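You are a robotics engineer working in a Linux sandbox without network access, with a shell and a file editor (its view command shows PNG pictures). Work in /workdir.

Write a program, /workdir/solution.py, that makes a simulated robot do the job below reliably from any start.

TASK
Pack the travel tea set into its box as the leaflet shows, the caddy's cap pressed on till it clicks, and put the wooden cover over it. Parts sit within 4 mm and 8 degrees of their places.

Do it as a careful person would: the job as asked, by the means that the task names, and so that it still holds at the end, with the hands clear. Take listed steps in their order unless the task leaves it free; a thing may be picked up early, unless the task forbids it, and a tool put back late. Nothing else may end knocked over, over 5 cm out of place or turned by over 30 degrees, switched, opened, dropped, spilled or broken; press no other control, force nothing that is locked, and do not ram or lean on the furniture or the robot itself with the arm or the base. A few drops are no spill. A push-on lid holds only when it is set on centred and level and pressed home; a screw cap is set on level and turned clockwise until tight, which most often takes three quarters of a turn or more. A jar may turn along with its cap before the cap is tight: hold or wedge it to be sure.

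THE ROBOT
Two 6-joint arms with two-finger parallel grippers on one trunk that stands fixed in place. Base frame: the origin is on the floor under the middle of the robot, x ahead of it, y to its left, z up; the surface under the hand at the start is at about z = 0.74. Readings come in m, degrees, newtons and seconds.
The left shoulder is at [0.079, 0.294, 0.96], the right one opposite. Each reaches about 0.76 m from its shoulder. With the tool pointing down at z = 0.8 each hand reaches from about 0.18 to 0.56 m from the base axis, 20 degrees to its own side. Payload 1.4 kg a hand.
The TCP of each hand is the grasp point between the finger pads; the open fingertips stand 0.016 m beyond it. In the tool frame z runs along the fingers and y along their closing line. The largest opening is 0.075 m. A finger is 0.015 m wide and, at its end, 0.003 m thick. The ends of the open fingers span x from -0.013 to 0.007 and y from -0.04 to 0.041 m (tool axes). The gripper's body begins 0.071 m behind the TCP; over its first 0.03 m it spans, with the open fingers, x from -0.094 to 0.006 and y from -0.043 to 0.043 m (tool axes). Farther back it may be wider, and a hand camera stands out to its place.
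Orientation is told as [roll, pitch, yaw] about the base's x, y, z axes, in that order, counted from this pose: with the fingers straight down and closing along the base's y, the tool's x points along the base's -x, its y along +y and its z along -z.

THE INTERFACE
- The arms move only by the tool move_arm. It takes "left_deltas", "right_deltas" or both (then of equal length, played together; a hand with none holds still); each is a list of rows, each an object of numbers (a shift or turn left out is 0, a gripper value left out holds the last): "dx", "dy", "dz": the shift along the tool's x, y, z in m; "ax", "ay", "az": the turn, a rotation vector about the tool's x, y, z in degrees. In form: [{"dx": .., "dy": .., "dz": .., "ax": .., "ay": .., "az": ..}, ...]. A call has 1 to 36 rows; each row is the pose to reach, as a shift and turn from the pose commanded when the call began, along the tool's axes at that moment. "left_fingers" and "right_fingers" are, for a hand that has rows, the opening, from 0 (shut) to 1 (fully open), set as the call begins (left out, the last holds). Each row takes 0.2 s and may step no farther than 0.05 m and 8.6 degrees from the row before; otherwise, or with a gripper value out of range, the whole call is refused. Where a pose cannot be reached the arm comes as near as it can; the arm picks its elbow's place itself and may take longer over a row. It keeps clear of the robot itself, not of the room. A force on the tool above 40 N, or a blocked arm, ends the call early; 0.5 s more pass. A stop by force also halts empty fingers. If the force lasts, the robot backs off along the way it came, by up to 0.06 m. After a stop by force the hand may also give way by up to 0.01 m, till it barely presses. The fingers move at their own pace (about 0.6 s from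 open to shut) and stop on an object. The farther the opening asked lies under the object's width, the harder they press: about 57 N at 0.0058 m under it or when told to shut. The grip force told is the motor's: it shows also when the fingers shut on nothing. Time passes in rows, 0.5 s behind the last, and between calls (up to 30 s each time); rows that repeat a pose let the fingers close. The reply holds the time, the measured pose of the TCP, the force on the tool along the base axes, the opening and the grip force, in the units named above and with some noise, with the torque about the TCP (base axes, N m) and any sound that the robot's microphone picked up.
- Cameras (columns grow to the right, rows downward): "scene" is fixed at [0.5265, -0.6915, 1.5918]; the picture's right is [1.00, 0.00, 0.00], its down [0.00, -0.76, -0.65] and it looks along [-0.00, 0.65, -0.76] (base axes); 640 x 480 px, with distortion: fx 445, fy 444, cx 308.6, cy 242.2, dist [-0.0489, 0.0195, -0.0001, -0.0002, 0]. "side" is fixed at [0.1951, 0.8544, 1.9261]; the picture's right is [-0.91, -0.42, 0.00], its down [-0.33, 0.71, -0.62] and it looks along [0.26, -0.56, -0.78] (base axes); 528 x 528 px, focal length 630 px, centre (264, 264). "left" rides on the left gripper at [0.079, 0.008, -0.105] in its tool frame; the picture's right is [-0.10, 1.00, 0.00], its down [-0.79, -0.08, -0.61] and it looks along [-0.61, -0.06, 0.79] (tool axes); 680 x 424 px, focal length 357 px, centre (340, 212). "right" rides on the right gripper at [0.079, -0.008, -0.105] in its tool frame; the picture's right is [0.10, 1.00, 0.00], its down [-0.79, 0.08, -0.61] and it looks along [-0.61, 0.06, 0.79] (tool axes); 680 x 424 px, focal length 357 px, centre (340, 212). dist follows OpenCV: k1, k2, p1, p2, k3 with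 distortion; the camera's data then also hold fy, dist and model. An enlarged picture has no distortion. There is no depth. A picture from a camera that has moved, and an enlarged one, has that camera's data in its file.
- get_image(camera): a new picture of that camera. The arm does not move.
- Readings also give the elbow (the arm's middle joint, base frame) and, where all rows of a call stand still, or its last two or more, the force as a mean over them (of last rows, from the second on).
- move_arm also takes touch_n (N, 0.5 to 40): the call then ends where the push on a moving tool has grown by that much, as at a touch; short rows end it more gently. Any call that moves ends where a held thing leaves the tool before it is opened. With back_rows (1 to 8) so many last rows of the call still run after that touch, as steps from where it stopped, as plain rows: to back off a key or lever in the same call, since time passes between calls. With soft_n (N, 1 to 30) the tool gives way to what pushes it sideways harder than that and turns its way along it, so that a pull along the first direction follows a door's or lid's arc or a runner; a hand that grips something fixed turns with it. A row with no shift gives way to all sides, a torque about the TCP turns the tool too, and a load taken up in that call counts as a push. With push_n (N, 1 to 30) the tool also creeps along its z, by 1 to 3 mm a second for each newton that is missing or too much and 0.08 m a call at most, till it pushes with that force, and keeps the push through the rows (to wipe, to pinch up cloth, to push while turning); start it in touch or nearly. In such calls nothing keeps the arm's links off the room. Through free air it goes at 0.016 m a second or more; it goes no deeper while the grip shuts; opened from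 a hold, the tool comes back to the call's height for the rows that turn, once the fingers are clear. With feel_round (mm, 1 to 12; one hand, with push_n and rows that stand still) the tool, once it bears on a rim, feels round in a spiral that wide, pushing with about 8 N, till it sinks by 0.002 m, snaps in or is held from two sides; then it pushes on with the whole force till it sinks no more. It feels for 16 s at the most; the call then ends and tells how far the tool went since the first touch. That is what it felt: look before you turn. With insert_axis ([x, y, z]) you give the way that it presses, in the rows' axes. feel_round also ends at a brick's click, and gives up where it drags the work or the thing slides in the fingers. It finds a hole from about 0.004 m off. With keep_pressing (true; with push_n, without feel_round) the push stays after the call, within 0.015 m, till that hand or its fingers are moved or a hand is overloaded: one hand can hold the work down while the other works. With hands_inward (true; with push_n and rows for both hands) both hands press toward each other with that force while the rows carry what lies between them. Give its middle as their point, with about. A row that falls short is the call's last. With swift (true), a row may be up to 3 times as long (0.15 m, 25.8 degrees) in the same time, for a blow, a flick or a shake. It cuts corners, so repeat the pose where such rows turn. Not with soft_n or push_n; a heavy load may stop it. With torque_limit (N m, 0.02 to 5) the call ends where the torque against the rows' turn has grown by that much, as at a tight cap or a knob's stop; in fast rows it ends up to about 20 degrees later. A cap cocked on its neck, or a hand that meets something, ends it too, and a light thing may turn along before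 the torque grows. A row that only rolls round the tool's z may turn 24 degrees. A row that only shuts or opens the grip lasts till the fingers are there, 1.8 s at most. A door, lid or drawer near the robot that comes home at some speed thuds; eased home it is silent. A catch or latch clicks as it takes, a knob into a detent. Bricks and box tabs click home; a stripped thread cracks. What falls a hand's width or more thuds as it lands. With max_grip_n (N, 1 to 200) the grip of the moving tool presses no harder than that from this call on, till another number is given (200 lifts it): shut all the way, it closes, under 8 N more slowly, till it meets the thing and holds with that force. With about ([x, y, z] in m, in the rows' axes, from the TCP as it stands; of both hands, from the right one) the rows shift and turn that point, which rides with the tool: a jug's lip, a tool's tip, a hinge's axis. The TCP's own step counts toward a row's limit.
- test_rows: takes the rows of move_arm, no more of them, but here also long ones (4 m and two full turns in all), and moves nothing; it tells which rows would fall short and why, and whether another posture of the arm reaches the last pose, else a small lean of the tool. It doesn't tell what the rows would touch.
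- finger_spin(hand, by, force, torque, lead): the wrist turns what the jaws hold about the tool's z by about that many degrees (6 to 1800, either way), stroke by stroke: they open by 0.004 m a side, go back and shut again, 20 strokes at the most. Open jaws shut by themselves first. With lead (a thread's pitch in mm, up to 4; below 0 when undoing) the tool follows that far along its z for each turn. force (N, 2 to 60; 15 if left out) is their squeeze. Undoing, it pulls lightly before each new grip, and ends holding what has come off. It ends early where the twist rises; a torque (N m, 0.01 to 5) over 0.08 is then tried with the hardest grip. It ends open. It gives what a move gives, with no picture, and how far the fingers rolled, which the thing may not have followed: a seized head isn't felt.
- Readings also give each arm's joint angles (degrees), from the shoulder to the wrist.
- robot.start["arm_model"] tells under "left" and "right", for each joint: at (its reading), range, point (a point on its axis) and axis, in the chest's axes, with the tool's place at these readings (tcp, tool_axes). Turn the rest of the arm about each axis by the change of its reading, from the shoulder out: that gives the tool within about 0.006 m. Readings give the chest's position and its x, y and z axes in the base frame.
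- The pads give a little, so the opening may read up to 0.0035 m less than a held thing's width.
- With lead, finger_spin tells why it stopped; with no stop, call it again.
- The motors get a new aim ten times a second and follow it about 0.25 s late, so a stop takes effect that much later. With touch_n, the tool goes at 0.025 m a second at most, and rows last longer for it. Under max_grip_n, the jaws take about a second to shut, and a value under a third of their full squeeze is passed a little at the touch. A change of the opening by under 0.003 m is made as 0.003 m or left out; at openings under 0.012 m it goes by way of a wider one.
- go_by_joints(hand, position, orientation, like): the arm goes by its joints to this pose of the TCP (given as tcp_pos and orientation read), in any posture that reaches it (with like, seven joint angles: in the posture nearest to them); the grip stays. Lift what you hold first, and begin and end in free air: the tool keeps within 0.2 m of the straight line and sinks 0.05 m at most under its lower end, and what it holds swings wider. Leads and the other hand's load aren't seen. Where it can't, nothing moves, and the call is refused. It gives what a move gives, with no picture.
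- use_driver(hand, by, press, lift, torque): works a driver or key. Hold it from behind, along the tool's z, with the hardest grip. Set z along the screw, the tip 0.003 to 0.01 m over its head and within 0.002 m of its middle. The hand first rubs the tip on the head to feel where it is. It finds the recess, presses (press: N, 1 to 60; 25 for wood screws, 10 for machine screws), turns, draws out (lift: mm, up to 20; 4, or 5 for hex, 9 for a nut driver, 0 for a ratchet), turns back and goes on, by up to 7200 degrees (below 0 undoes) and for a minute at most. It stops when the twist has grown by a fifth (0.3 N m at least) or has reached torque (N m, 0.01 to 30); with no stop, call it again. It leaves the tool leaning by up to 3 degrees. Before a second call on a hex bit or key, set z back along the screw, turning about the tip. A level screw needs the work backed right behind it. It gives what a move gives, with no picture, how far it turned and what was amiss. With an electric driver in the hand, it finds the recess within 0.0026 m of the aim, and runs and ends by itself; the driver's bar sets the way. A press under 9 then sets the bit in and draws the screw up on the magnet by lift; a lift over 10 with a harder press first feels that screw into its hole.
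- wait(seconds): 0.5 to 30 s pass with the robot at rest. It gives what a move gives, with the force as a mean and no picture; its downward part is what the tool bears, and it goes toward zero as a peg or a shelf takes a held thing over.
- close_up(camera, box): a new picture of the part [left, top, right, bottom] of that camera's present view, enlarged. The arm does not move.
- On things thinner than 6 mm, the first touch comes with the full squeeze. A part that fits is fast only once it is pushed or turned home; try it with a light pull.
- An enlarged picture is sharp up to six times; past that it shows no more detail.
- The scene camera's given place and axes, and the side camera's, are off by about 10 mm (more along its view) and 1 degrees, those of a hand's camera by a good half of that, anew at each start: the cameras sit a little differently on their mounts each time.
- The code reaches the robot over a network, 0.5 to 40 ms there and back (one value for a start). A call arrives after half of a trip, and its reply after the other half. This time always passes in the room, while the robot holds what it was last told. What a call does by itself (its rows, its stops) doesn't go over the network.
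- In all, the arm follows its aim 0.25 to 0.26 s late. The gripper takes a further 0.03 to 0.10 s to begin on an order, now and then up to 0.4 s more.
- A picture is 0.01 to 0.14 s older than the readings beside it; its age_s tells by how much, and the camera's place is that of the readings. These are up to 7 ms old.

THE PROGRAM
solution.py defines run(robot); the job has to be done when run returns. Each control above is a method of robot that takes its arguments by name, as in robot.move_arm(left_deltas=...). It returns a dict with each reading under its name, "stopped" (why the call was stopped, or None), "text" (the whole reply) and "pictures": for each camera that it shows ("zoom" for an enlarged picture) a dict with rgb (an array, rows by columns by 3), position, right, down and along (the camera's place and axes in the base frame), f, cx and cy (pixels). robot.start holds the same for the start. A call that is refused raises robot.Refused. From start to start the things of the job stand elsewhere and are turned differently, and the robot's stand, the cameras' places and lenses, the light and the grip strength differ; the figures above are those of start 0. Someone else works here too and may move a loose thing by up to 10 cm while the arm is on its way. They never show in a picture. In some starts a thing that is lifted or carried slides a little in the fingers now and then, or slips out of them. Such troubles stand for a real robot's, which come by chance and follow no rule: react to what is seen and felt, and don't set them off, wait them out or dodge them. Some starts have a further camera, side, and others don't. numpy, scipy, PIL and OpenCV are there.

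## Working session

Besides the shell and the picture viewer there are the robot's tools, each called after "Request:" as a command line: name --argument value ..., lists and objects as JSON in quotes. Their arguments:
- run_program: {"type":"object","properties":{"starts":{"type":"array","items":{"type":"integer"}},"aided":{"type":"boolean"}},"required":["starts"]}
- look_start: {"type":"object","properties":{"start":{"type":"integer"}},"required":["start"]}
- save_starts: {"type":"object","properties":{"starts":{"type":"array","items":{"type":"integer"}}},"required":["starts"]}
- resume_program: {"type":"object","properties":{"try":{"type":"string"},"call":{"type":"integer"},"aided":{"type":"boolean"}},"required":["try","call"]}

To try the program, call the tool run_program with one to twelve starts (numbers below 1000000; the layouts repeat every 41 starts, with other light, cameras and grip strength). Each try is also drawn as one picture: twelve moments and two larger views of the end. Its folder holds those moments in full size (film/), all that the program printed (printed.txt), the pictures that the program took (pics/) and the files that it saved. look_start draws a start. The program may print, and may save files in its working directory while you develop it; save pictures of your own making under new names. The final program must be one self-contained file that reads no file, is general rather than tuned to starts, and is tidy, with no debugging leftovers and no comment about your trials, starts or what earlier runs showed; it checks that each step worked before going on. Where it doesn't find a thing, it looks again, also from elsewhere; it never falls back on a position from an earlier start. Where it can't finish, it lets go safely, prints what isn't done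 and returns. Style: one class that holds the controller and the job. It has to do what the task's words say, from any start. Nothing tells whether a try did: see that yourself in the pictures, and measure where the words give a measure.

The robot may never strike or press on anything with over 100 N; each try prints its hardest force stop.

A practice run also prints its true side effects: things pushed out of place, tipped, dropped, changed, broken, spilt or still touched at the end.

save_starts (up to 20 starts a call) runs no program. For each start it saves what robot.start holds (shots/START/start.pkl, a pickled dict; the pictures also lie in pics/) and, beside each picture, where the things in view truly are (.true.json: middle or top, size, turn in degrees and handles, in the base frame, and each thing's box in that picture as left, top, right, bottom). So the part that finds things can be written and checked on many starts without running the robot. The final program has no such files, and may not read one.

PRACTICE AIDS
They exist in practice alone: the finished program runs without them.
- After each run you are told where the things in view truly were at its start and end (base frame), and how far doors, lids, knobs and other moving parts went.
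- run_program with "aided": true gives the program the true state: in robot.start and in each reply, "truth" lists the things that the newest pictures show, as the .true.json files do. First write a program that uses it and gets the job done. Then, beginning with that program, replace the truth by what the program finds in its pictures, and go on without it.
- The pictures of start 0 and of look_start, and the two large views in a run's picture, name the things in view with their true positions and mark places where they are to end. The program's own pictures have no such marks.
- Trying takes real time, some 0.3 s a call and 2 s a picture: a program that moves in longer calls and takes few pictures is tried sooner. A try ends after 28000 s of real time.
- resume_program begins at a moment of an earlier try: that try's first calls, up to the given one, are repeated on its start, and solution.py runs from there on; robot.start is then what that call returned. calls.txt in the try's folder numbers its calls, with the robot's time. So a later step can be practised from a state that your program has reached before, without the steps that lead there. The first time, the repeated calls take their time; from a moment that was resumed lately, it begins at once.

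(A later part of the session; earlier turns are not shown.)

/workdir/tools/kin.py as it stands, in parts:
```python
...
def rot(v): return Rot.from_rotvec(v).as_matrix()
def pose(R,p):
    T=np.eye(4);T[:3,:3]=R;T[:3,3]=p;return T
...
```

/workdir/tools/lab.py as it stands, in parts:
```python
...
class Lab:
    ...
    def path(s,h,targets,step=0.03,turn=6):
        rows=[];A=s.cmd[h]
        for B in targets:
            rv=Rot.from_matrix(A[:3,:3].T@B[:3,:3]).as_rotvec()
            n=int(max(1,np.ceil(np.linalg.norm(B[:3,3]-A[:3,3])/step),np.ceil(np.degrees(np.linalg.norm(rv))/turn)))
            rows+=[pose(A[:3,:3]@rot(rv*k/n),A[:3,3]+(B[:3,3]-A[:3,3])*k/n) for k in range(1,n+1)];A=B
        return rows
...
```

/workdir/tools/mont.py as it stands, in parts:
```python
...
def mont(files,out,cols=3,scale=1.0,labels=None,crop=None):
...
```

View /workdir/view/m.png

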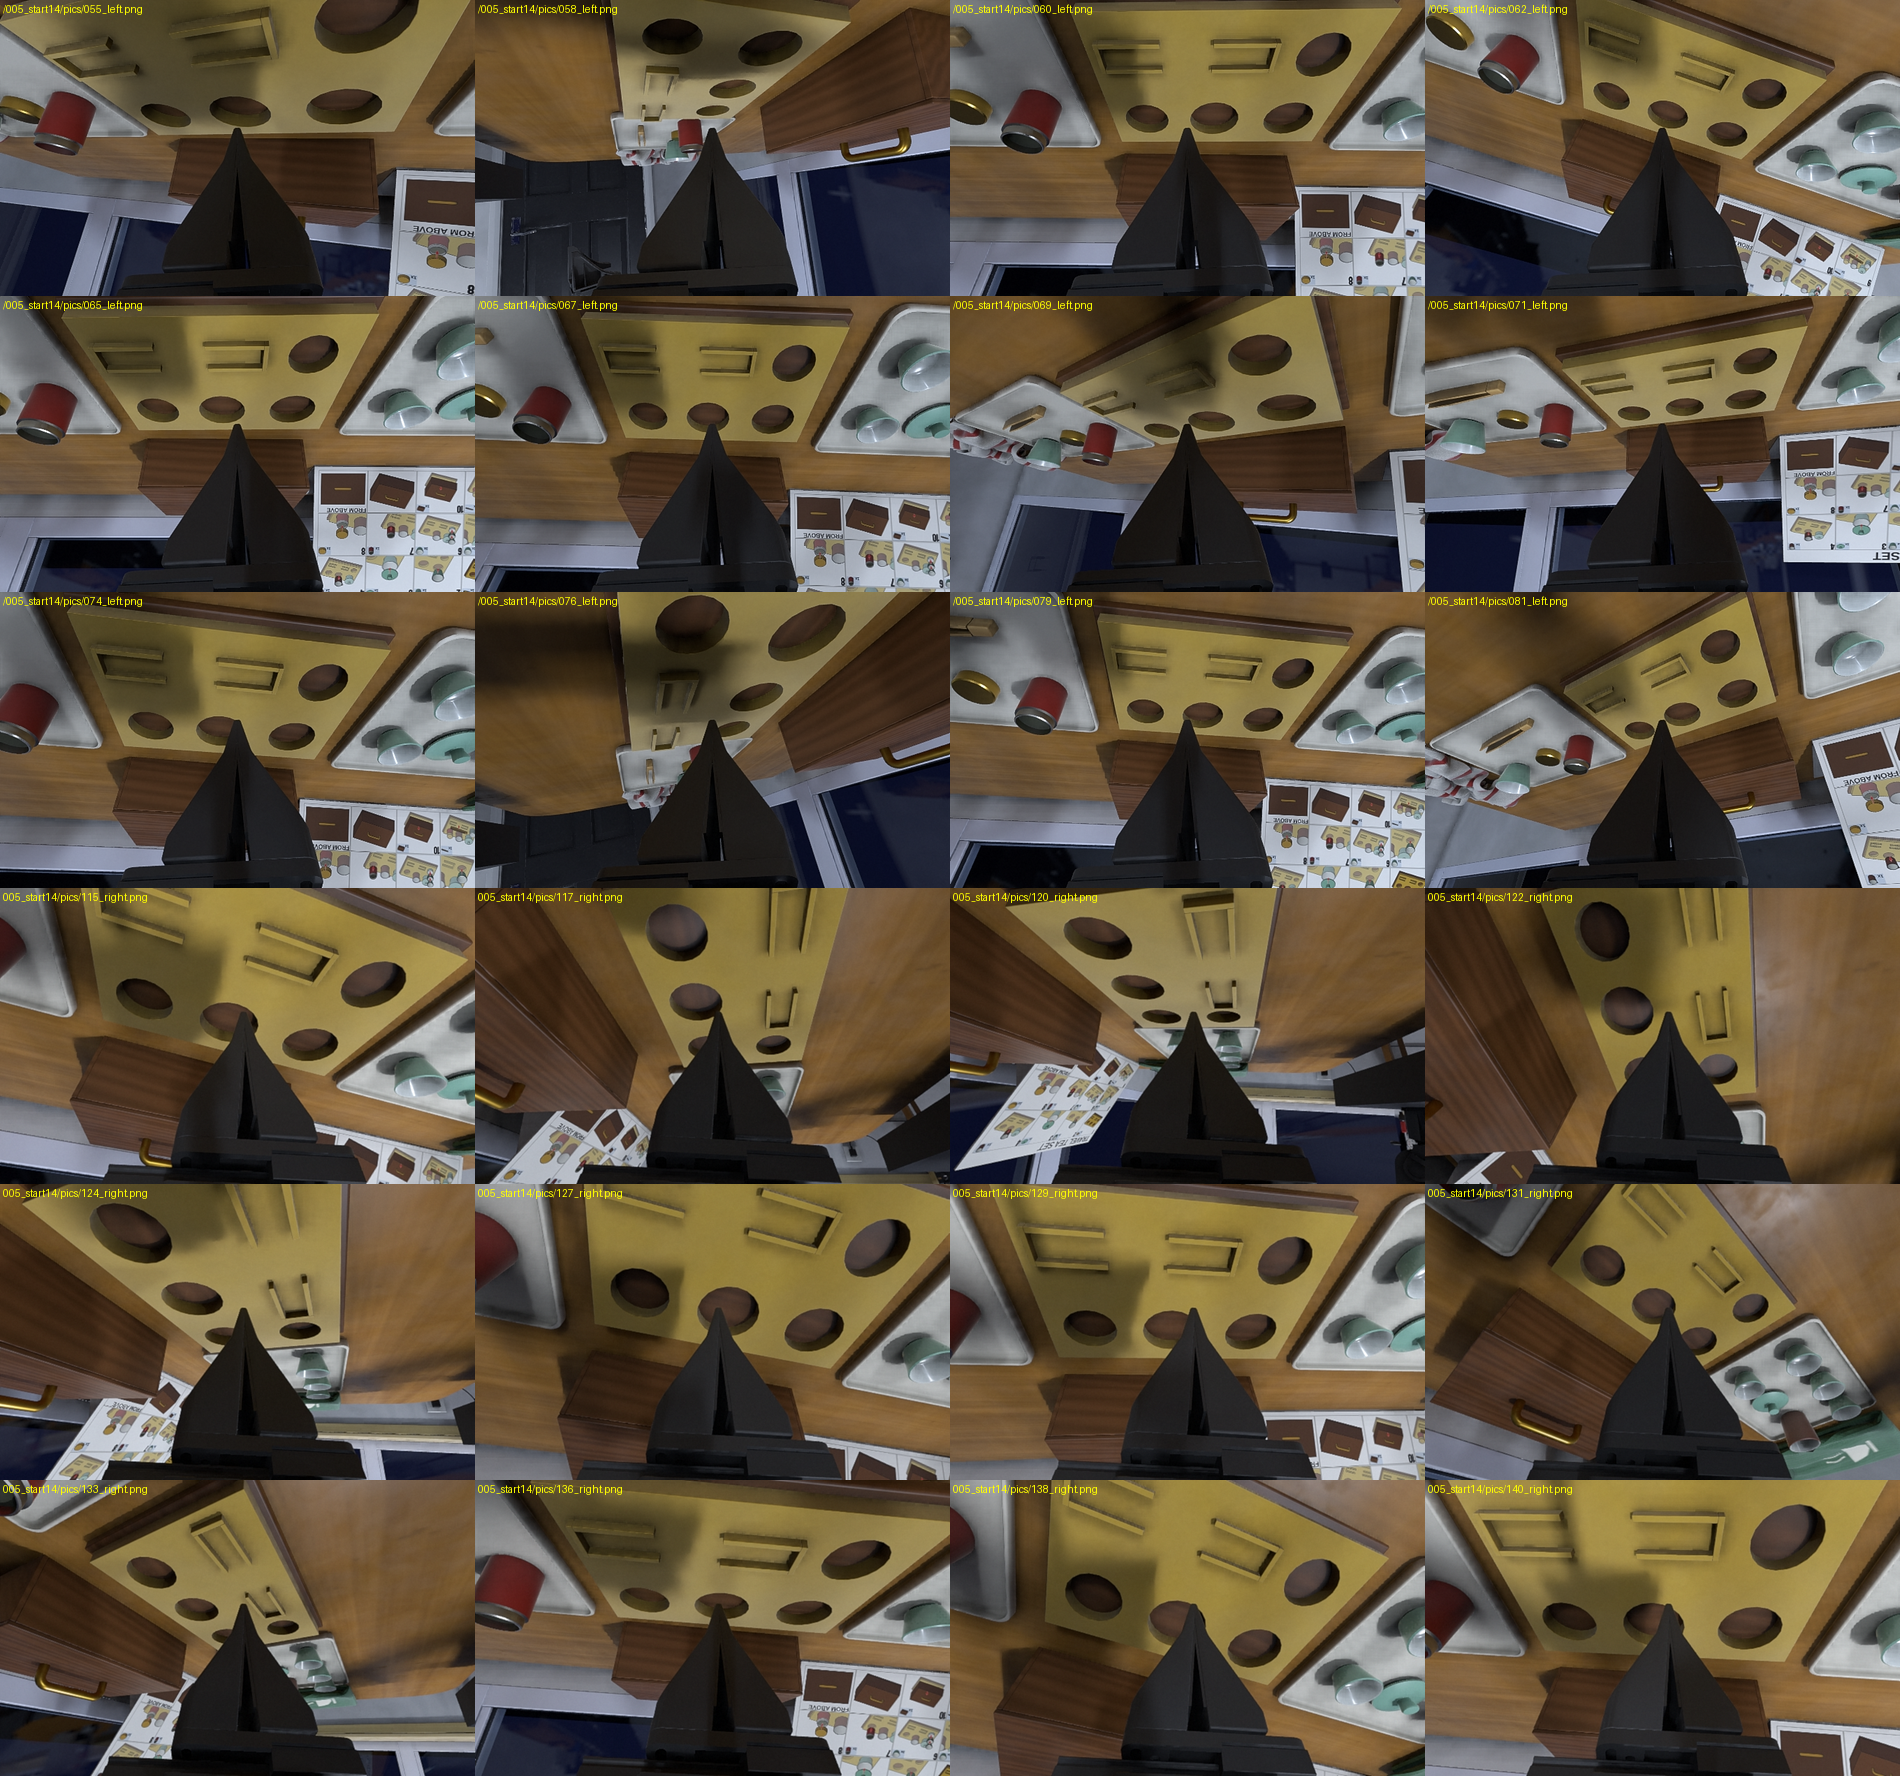

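View /workdir/view/m2.png

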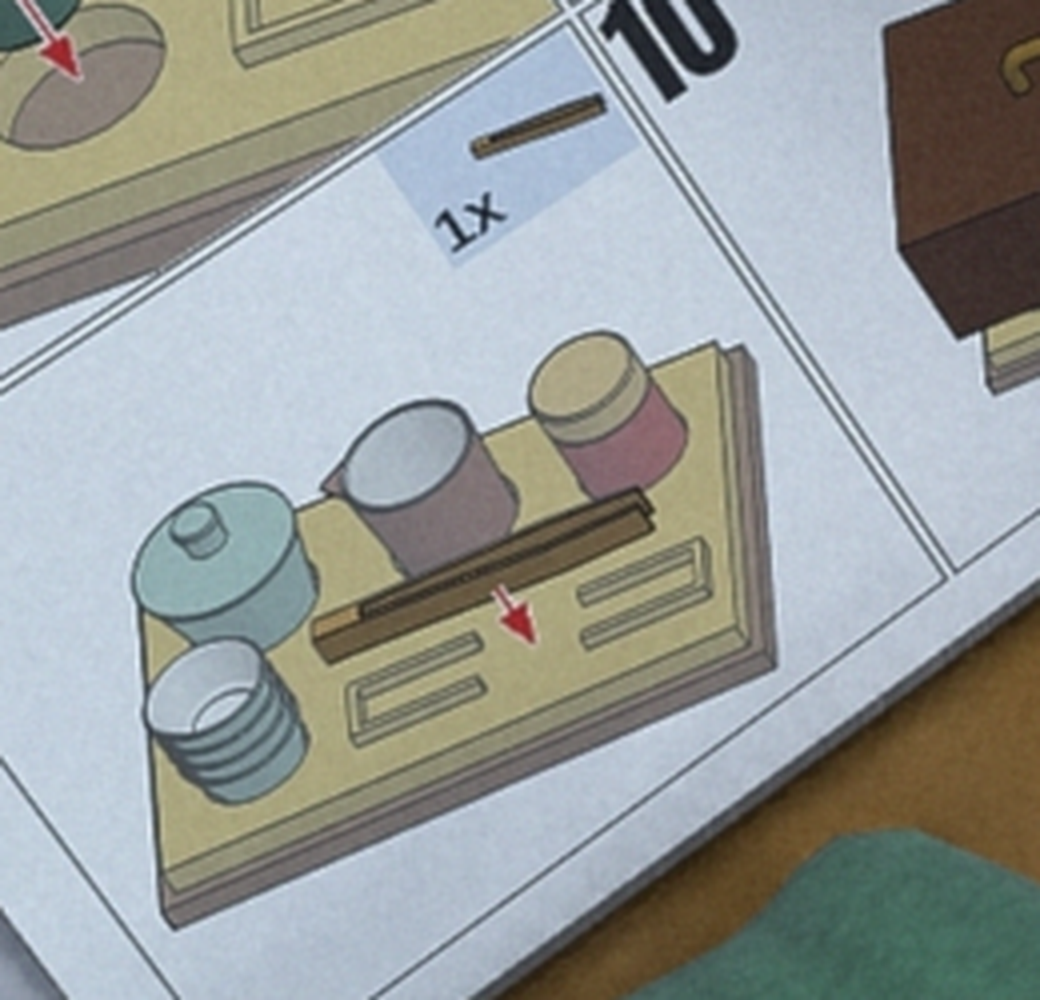

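```bash
cd /workdir && cat > tools/vis.py <<'E'
import numpy as np, cv2, pickle, sys
sys.path.insert(0,'/workdir/tools')
from kin import *
from PIL import Image
np.set_printoptions(precision=4,suppress=True,linewidth=170)
def campose(p):
    R=np.array([p['right'],p['down'],p['along']]).T;u,_,v=np.linalg.svd(R);return pose(u@v,p['position'])
def undist(p):
    if 'dist' in p and np.any(p['dist']):
        K=np.array([[p['f'],0,p['cx']],[0,p.get('fy',p['f']),p['cy']],[0,0,1]]);K2=K.copy();K2[1,1]=p['f']
        return cv2.undistort(p['rgb'],K,np.array(p['dist'],float),None,K2)
    return p['rgb']
def proj(p,C,P):
    Q=(np.atleast_2d(P)-C[:3,3])@C[:3,:3]
    return Q[:,:2]/np.maximum(Q[:,2:],1e-3)*p['f']+[p['cx']-.5,p['cy']-.5]
def unproj(p,C,uv,z):
    uv=np.atleast_2d(uv).astype(float)
    d=np.c_[(uv-[p['cx']-.5,p['cy']-.5])/p['f'],np.ones(len(uv))]@C[:3,:3].T
    return C[:3,3]+d*((z-C[2,3])/d[:,2])[:,None]
def twist(x,c=np.zeros(3)):
    R=rot(x[3:6]);return pose(R,c+x[:3]-R@c)
def tf(T,P): return P@T[:3,:3].T+T[:3,3]
def load(run): return pickle.load(open(f'/workdir/runs/{run}/log.pkl','rb'))
def draw(img,uv,col=(255,0,0),s=2,base=None):
    im=cv2.resize(img,None,fx=s,fy=s,interpolation=cv2.INTER_CUBIC) if base is None else base
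    for u,v in uv:
        if abs(u)<5000 and abs(v)<5000: cv2.circle(im,(int(((u+.5)*s-.5)*16),int(((v+.5)*s-.5)*16)),12,col,-1,cv2.LINE_AA,4)
    return im
E
python3 - <<'E'
import sys; sys.path.insert(0,'tools')
from vis import *
D=load('005_start2')
for i,e in enumerate(D['log'][:22]): print(i,e['cam'],e['tag'],e['pic']['f'],e['pic']['cx'],e['pic']['cy'])
p=D['log'][1]['pic'];C=campose(p)
b=np.array([0.511,-0.063,0])
for n,uv,z in [('foam',[(228,48),(494,139),(335,466),(45,354)],0.765),('holes',[(270,117),(217,210),(154,320),(293,381)],0.765),('hr',[(228,117),(312,117),(168,210),(266,210),(104,320),(204,320),(252,381),(335,381)],0.765),('cradle',[(404,118),(451,133),(371,180),(417,195),(341,239),(390,253),(303,309),(354,325)],0.773),('base',[(503,151),(30,372)],0.75)]:
    print(n,(unproj(p,C,uv,z)-b)*1000)
E
```

```text
0 scene  535.6 308.6 242.2
1 scene box 2100.5 153.3 234.1
2 scene green brewing bowl 3165.0 -179.5 945.3
3 scene green bowl lid 3175.0 578.5 -437.2
4 scene brown sharing jug 3151.8 716.5 -679.8
5 scene green china cup 3195.2 436.1 -203.1
6 scene red tea caddy 3185.0 -44.0 677.7
7 scene bamboo cup tongs 3175.0 -313.9 721.9
8 scene gold caddy cap 3178.4 -108.9 775.7
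9 scene cover 1847.6 525.6 394.5
10 side  485.5 264.0 264.0
11 side box 2219.5 171.0 179.2
12 side green brewing bowl 2913.1 591.6 -838.8
13 side green bowl lid 2913.1 -270.0 634.2
14 side brown sharing jug 2913.1 -343.2 796.2
15 side green china cup 2913.1 -180.0 499.8
16 side red tea caddy 2913.1 316.2 -322.2
17 side bamboo cup tongs 2913.1 681.0 -471.6
18 side gold caddy cap 2913.1 439.8 -578.4
19 side cover 1751.1 -193.3 97.4
20 left cal 356.6 340.0 212.0
21 left cal 356.6 340.0 212.0
foam [[  98.1418 -101.1363  765.    ]
 [ -64.5863 -100.1444  765.    ]
 [ -62.809   135.3273  765.    ]
 [  98.3893  135.4315  765.    ]]
holes [[ 55.5375 -62.6192 765.    ]
 [ 55.7926  11.1948 765.    ]
 [ 56.2207  92.2489 765.    ]
 [-24.4683  97.1771 765.    ]]
hr [[ 77.0585 -52.6885 765.    ]
 [ 34.0165 -72.55   765.    ]
 [ 80.0336  22.3807 765.    ]
 [ 31.5517   0.0089 765.    ]
 [ 79.986  103.2154 765.    ]
 [ 32.4555  81.2825 765.    ]
 [ -5.3958 105.9781 765.    ]
 [-44.0059  88.1615 765.    ]]
cradle [[-15.1395 -86.7927 773.    ]
 [-42.7429 -87.4076 773.    ]
 [-14.536  -37.2918 773.    ]
 [-41.0109 -37.9422 773.    ]
 [-14.668    7.4063 773.    ]
 [-41.7812   5.2325 773.    ]
 [-13.679   58.5137 773.    ]
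 [-41.5258  56.8868 773.    ]]
base [[ -69.7107 -106.7088  750.    ]
 [ 105.5654  139.9585  750.    ]]
```

```bash
cd /workdir && cat >> tools/vis.py <<'E'
def feats(rgb,blur=0.6):
    f=cv2.GaussianBlur(rgb.astype(np.float32),(0,0),blur); f=np.log(f+20)
    return np.dstack([f.mean(2),2*(f[...,1]-f[...,0]),1.4*(f[...,1]-f[...,2])])
def samp(F,uv):
    sh=uv.shape[:-1]; m=uv.reshape(sh[0],-1,2).astype(np.float32)
    return cv2.remap(F,m[...,0],m[...,1],cv2.INTER_CUBIC,borderMode=cv2.BORDER_REPLICATE).reshape(sh+(-1,))
def measure(F,uv,n,L,floor=0.02,W=None):
    s=np.arange(-L-1,L+1.01,0.5); t=np.c_[-n[:,1],n[:,0]]
    pr=sum(samp(F,uv[:,None]+s[None,:,None]*n[:,None]+k*t[:,None]) for k in(-1,0,1))/3
    g=pr[:,2:]-pr[:,:-2]; s=s[1:-1]
    m=np.linalg.norm(g,axis=2)
    if W is not None:
        sg=np.abs(W).sum(1)>0; m[sg]=np.einsum('nsc,nc->ns',g[sg],W[sg])
    pk=(m[:,1:-1]>=m[:,:-2])&(m[:,1:-1]>m[:,2:])&(m[:,1:-1]>floor)
    sc=np.where(pk,np.sqrt(np.maximum(m[:,1:-1],0))*np.exp(-0.5*(s[1:-1]/(0.6*L))**2),0)
    k=sc.argmax(1)+1;i=np.arange(len(uv));a,b,c=m[i,k-1],m[i,k],m[i,k+1]
    off=s[k]+0.25*(a-c)/np.minimum(a-2*b+c,-1e-9)
    ok=sc.max(1)>0
    return np.where(ok,off,0),np.where(ok,b,0)
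def seg(a,b,n):
    a=np.array(a,float);b=np.array(b,float);t=(np.arange(n)+.5)/n
    return a+t[:,None]*(b-a),np.tile((b-a)/np.linalg.norm(b-a),(n,1))
def ring(c,r,z,n=40):
    a=(np.arange(n)+.5)*2*np.pi/n
    return np.c_[c[0]+r*np.cos(a),c[1]+r*np.sin(a),np.full(n,z)],np.c_[-np.sin(a),np.cos(a),np.zeros(n)]
def cat(L): return [np.concatenate(x) for x in zip(*L)]
def normals(p,C,P,T):
    uv=proj(p,C,P);t=proj(p,C,P+1e-4*T)-uv;t/=np.linalg.norm(t,axis=1)[:,None]+1e-12
    return uv,np.c_[-t[:,1],t[:,0]]
E
cat > tools/boxfit.py <<'E'
from vis import *
g0=dict(fx=81,fy=119,zt=25,h1x=39,h1y=76,r1=27,h2x=39,h2y=-5,r2=27,h3x=39,h3y=-79,r3=24,h4x=-41,h4y=81,r4=21.5)
def boxm(g):
    g={k:v/1000 for k,v in g.items()};x,y,z=g['fx'],g['fy'],g['zt']
    c=[(x,y,z),(-x,y,z),(-x,-y,z),(x,-y,z)]
    return cat([seg(c[i],c[(i+1)%4],40) for i in range(4)]+[ring((g[f'h{i}x'],g[f'h{i}y']),g[f'r{i}'],z,40) for i in (1,2,3,4)])
def setup(e,B):
    p=e['pic'];v=dict(p=p,F=feats(undist(p)),C=np.linalg.inv(B)@campose(p),e=e); v['C0']=v['C'].copy()
    rgb=p['rgb'].astype(float); f=v['F']
    dark=((cv2.GaussianBlur(rgb,(0,0),2).max(2)<62)&(np.abs(f[...,2])<0.2)).astype(np.uint8)
    n,lab=cv2.connectedComponents(dark); m=(lab==lab[330,300])&(lab>0) if e['cam'] in('left','right') else dark*0
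    v['mask']=cv2.dilate(m.astype(np.uint8),np.ones((9,9)))>0
    return v
def visible(v,uv,C,P):
    H,W=v['F'].shape[:2];ok=(uv[:,0]>4)&(uv[:,0]<W-5)&(uv[:,1]>4)&(uv[:,1]<H-5)&((P-C[:3,3])@C[:3,2]>0.03)
    ii=np.clip(uv,0,[W-1,H-1]).astype(int);return ok&~v['mask'][ii[:,1],ii[:,0]]
def coarse(v,P,T):
    F=cv2.GaussianBlur(v['F'],(0,0),2.0);gx=cv2.Sobel(F,-1,1,0)/8;gy=cv2.Sobel(F,-1,0,1)/8
    S=np.dstack([(gx*gx).sum(2),(gx*gy).sum(2),(gy*gy).sum(2)]);S/=(S[...,0]+S[...,2]+0.015**2)[...,None]
    S=np.dstack([S[...,0]-S[...,2],2*S[...,1]]);S[v['mask']]=0
    best=[];k=356/v['p']['f']; rngr=7 if k>0.9 else 2.5; st=0.5 if k>0.9 else 0.08
    for rz in np.radians(np.arange(-6,6.1,1.5) if k>0.9 else [-1,0,1]):
      for rx in np.radians(np.arange(-rngr,rngr+.01,st)):
        Cs=[v['C0']@twist(np.array([0,0,0,rx,ry,rz])) for ry in np.radians(np.arange(-rngr,rngr+.01,st))]
        _,n=normals(v['p'],Cs[len(Cs)//2],P[::2],T[::2])
        uv=np.array([proj(v['p'],C,P[::2]) for C in Cs]).astype(np.float32)
        s=cv2.remap(S,uv[...,0],uv[...,1],cv2.INTER_LINEAR);sc=(s[...,0]*(n[:,0]**2-n[:,1]**2)+s[...,1]*2*n[:,0]*n[:,1]).sum(1)
        best.append((sc.max(),Cs[sc.argmax()]))
    v['C']=max(best,key=lambda b:b[0])[1]
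def refine(v,P,T,Ls=(12,9,6,4,3,2,2)):
    for L in Ls:
        C=v['C'];uv,n=normals(v['p'],C,P,T);ok=visible(v,uv,C,P);off,m=measure(v['F'],uv,n,L)
        ok&=m>0;tg=(uv+off[:,None]*n)[ok];n=n[ok];Q=P[ok]
        f=lambda x:np.r_[((proj(v['p'],twist(x)@C,Q)-tg)*n).sum(1),x*L]
        r=least_squares(f,np.zeros(6),loss='cauchy',f_scale=L/6,x_scale=[.01]*3+[.05]*3);v['C']=twist(r.x)@C
    v['ok']=ok;v['tg']=tg;v['n']=n;v['res']=r.fun[:-6]
    v['q']=(np.abs(v['res'])<1).sum()/visible(v,uv,C,P).sum()
if __name__=='__main__':
    V=[];g=dict(g0)
    for run in ['005_start2','005_start14']:
        D=load(run);t=[t for t in D['start']['truth'] if t['name']=='tea set box'][0]
        B=pose(rot([0,0,np.radians(t['yaw']+90)]),t['centre'][:2]+[0.74])
        for e in D['log']:
            if e['tag'] in('box','cal'):
                v=setup(e,B);v['run']=run;v['B']=B;coarse(v,*boxm(g));refine(v,*boxm(g));V.append(v);print(e['cam'],round(v['q'],2),end='; ',flush=True)
    keys=[k for k in g if k not in('fy','zt')]
    for it in range(12):
        G=[v for v in V if v['q']>0.5]
        # Schur step
        H=np.zeros((len(keys),)*2);b=np.zeros(len(keys));P,T=boxm(g);Pk=[boxm({**g,k:g[k]+0.01})[0] for k in keys]
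        for v in G:
            f=lambda C,P:((proj(v['p'],C,P[v['ok']])-v['tg'])*v['n']).sum(1)
            r=f(v['C'],P);w=1/(1+(r/0.7)**2)
            Jc=np.array([(f(twist(np.eye(6)[i]*1e-5)@v['C'],P)-r)/1e-5 for i in range(6)]).T;Jg=np.array([(f(v['C'],Q)-r)/0.01 for Q in Pk]).T
            Jg=Jg-Jc@np.linalg.solve(Jc.T@(w[:,None]*Jc),Jc.T@(w[:,None]*Jg));H+=Jg.T@(w[:,None]*Jg);b+=Jg.T@(w*r)
        for k,d in zip(keys,-np.linalg.solve(H,b)):g[k]+=d
        for v in V:refine(v,*boxm(g),Ls=(4,2.5) if v['q']>0.7 else (12,8,5,3,2))
        print(len(G),np.mean([v['q'] for v in V]),{k:round(float(x),2) for k,x in g.items()})
    from mont import mont
    ims=[draw(v['p']['rgb'],proj(v['p'],v['C'],boxm(g)[0]),s=1) for v in V]
    o=np.argsort([v['q'] for v in V]);print([round(V[i]['q'],2) for i in o])
    mont([ims[i] for i in list(o[:6])+[0,1,50,51,10,70]],'view/m.png',3)
    pickle.dump((g,[{k:v[k] for k in('C','C0','q','run','B')}|dict(cam=v['e']['cam'],read=v['e']['read'],cmd=v['e']['cmd'],pic={a:b for a,b in v['p'].items() if a!='rgb'}) for v in V]),open('boxfit.pkl','wb'))
E
time python3 tools/boxfit.py
```

```text
scene 0.62; side 0.62; left 0.78; left 0.74; left 0.73; left 0.64; left 0.66; left 0.71; left 0.71; left 0.72; left 0.69; left 0.6; left 0.74; left 0.75; left 0.64; left 0.73; left 0.76; left 0.7; left 0.74; left 0.56; left 0.72; left 0.73; left 0.74; left 0.68; left 0.67; left 0.7; right 0.83; right 0.81; right 0.86; right 0.77; right 0.81; right 0.84; right 0.79; right 0.81; right 0.78; right 0.71; right 0.82; right 0.61; right 0.69; right 0.62; right 0.71; right 0.78; right 0.82; right 0.83; right 0.76; right 0.81; right 0.82; right 0.79; right 0.76; right 0.78; scene 0.66; side 0.77; left 0.86; left 0.81; left 0.83; left 0.7; left 0.75; left 0.78; left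 0.78; left 0.67; left 0.79; left 0.69; left 0.72; left 0.78; left 0.67; left 0.8; left 0.73; left 0.75; left 0.75; left 0.75; left 0.77; left 0.81; left 0.78; left 0.8; left 0.77; left 0.82; right 0.78; right 0.75; right 0.77; right 0.72; right 0.66; right 0.77; right 0.7; right 0.77; right 0.65; right 0.69; right 0.62; right 0.74; right 0.63; right 0.71; right 0.66; right 0.69; right 0.62; right 0.54; right 0.66; right 0.73; right 0.72; right 0.69; right 0.6; right 0.39; 99 0.9201336575286929 {'fx': 81.23, 'fy': 119.0, 'zt': 25.0, 'h1x': 38.91, 'h1y': 75.84, 'r1': 26.04, 'h2x': 38.9, 'h2y': -5.58, 'r2': 26.47, 'h3x': 38.93, 'h3y': -79.8, 'r3': 23.73, 'h4x': -41.46, 'h4y': 80.19, 'r4': 21.28}
100 0.9702998201629679 {'fx': 81.27, 'fy': 119.0, 'zt': 25.0, 'h1x': 38.86, 'h1y': 75.71, 'r1': 25.79, 'h2x': 38.9, 'h2y': -5.8, 'r2': 26.3, 'h3x': 38.93, 'h3y': -80.48, 'r3': 23.46, 'h4x': -41.7, 'h4y': 79.72, 'r4': 21.08}
99 0.9763661694539273 {'fx': 81.25, 'fy': 119.0, 'zt': 25.0, 'h1x': 38.82, 'h1y': 75.67, 'r1': 25.74, 'h2x': 38.88, 'h2y': -5.86, 'r2': 26.26, 'h3x': 38.91, 'h3y': -80.62, 'r3': 23.42, 'h4x': -41.76, 'h4y': 79.61, 'r4': 21.02}
99 0.9778799066993272 {'fx': 81.23, 'fy': 119.0, 'zt': 25.0, 'h1x': 38.8, 'h1y': 75.65, 'r1': 25.74, 'h2x': 38.86, 'h2y': -5.88, 'r2': 26.25, 'h3x': 38.89, 'h3y': -80.65, 'r3': 23.41, 'h4x': -41.78, 'h4y': 79.59, 'r4': 21.0}
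99 0.9778183462324869 {'fx': 81.22, 'fy': 119.0, 'zt': 25.0, 'h1x': 38.8, 'h1y': 75.65, 'r1': 25.74, 'h2x': 38.85, 'h2y': -5.89, 'r2': 26.25, 'h3x': 38.88, 'h3y': -80.65, 'r3': 23.41, 'h4x': -41.78, 'h4y': 79.58, 'r4': 21.0}
99 0.9776596484233891 {'fx': 81.22, 'fy': 119.0, 'zt': 25.0, 'h1x': 38.8, 'h1y': 75.65, 'r1': 25.74, 'h2x': 38.84, 'h2y': -5.89, 'r2': 26.25, 'h3x': 38.87, 'h3y': -80.66, 'r3': 23.41, 'h4x': -41.78, 'h4y': 79.58, 'r4': 21.0}
99 0.9774493492838005 {'fx': 81.22, 'fy': 119.0, 'zt': 25.0, 'h1x': 38.8, 'h1y': 75.65, 'r1': 25.74, 'h2x': 38.85, 'h2y': -5.89, 'r2': 26.25, 'h3x': 38.87, 'h3y': -80.66, 'r3': 23.41, 'h4x': -41.78, 'h4y': 79.58, 'r4': 21.0}
99 0.9781559640226483 {'fx': 81.22, 'fy': 119.0, 'zt': 25.0, 'h1x': 38.8, 'h1y': 75.65, 'r1': 25.74, 'h2x': 38.85, 'h2y': -5.88, 'r2': 26.25, 'h3x': 38.87, 'h3y': -80.65, 'r3': 23.41, 'h4x': -41.78, 'h4y': 79.58, 'r4': 21.0}
99 0.9775311604533345 {'fx': 81.22, 'fy': 119.0, 'zt': 25.0, 'h1x': 38.8, 'h1y': 75.65, 'r1': 25.74, 'h2x': 38.85, 'h2y': -5.89, 'r2': 26.25, 'h3x': 38.87, 'h3y': -80.66, 'r3': 23.41, 'h4x': -41.78, 'h4y': 79.58, 'r4': 21.0}
99 0.9779972062402745 {'fx': 81.22, 'fy': 119.0, 'zt': 25.0, 'h1x': 38.8, 'h1y': 75.65, 'r1': 25.74, 'h2x': 38.85, 'h2y': -5.89, 'r2': 26.25, 'h3x': 38.87, 'h3y': -80.66, 'r3': 23.41, 'h4x': -41.78, 'h4y': 79.58, 'r4': 21.0}
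99 0.9782275443235428 {'fx': 81.22, 'fy': 119.0, 'zt': 25.0, 'h1x': 38.8, 'h1y': 75.65, 'r1': 25.74, 'h2x': 38.85, 'h2y': -5.89, 'r2': 26.25, 'h3x': 38.88, 'h3y': -80.66, 'r3': 23.41, 'h4x': -41.78, 'h4y': 79.58, 'r4': 21.0}
99 0.9777310031543053 {'fx': 81.22, 'fy': 119.0, 'zt': 25.0, 'h1x': 38.8, 'h1y': 75.65, 'r1': 25.74, 'h2x': 38.85, 'h2y': -5.89, 'r2': 26.25, 'h3x': 38.87, 'h3y': -80.66, 'r3': 23.41, 'h4x': -41.78, 'h4y': 79.58, 'r4': 21.0}
[np.float64(0.46), np.float64(0.7), np.float64(0.78), np.float64(0.87), np.float64(0.89), np.float64(0.92), np.float64(0.92), np.float64(0.93), np.float64(0.94), np.float64(0.95), np.float64(0.95), np.float64(0.95), np.float64(0.96), np.float64(0.97), np.float64(0.97), np.float64(0.97), np.float64(0.97), np.float64(0.97), np.float64(0.97), np.float64(0.97), np.float64(0.98), np.float64(0.98), np.float64(0.98), np.float64(0.98), np.float64(0.98), np.float64(0.98), np.float64(0.99), np.float64(0.99), np.float64(0.99), np.float64(0.99), np.float64(0.99), np.float64(0.99), np.float64(0.99), np.float64(0.99), np.float64(0.99), np.float64(0.99), np.float64(0.99), np.float64(0.99), np.float64(1.0), np.float64(1.0), np.float64(1.0), np.float64(1.0), np.float64(1.0), np.float64(1.0), np.float64(1.0), np.float64(1.0), np.float64(1.0), np.float64(1.0), np.float64(1.0), np.float64(1.0), np.float64(1.0), np.float64(1.0), np.float64(1.0), np.float64(1.0), np.float64(1.0), np.float64(1.0), np.float64(1.0), np.float64(1.0), np.float64(1.0), np.float64(1.0), np.float64(1.0), np.float64(1.0), np.float64(1.0), np.float64(1.0), np.float64(1.0), np.float64(1.0), np.float64(1.0), np.float64(1.0), np.float64(1.0), np.float64(1.0), np.float64(1.0), np.float64(1.0), np.float64(1.0), np.float64(1.0), np.float64(1.0), np.float64(1.0), np.float64(1.0), np.float64(1.0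), np.float64(1.0), np.float64(1.0), np.float64(1.0), np.float64(1.0), np.float64(1.0), np.float64(1.0), np.float64(1.0), np.float64(1.0), np.float64(1.0), np.float64(1.0), np.float64(1.0), np.float64(1.0), np.float64(1.0), np.float64(1.0), np.float64(1.0), np.float64(1.0), np.float64(1.0), np.float64(1.0), np.float64(1.0), np.float64(1.0), np.float64(1.0), np.float64(1.0)]
real	0m56.841s
user	0m55.784s
sys	0m1.104s
```

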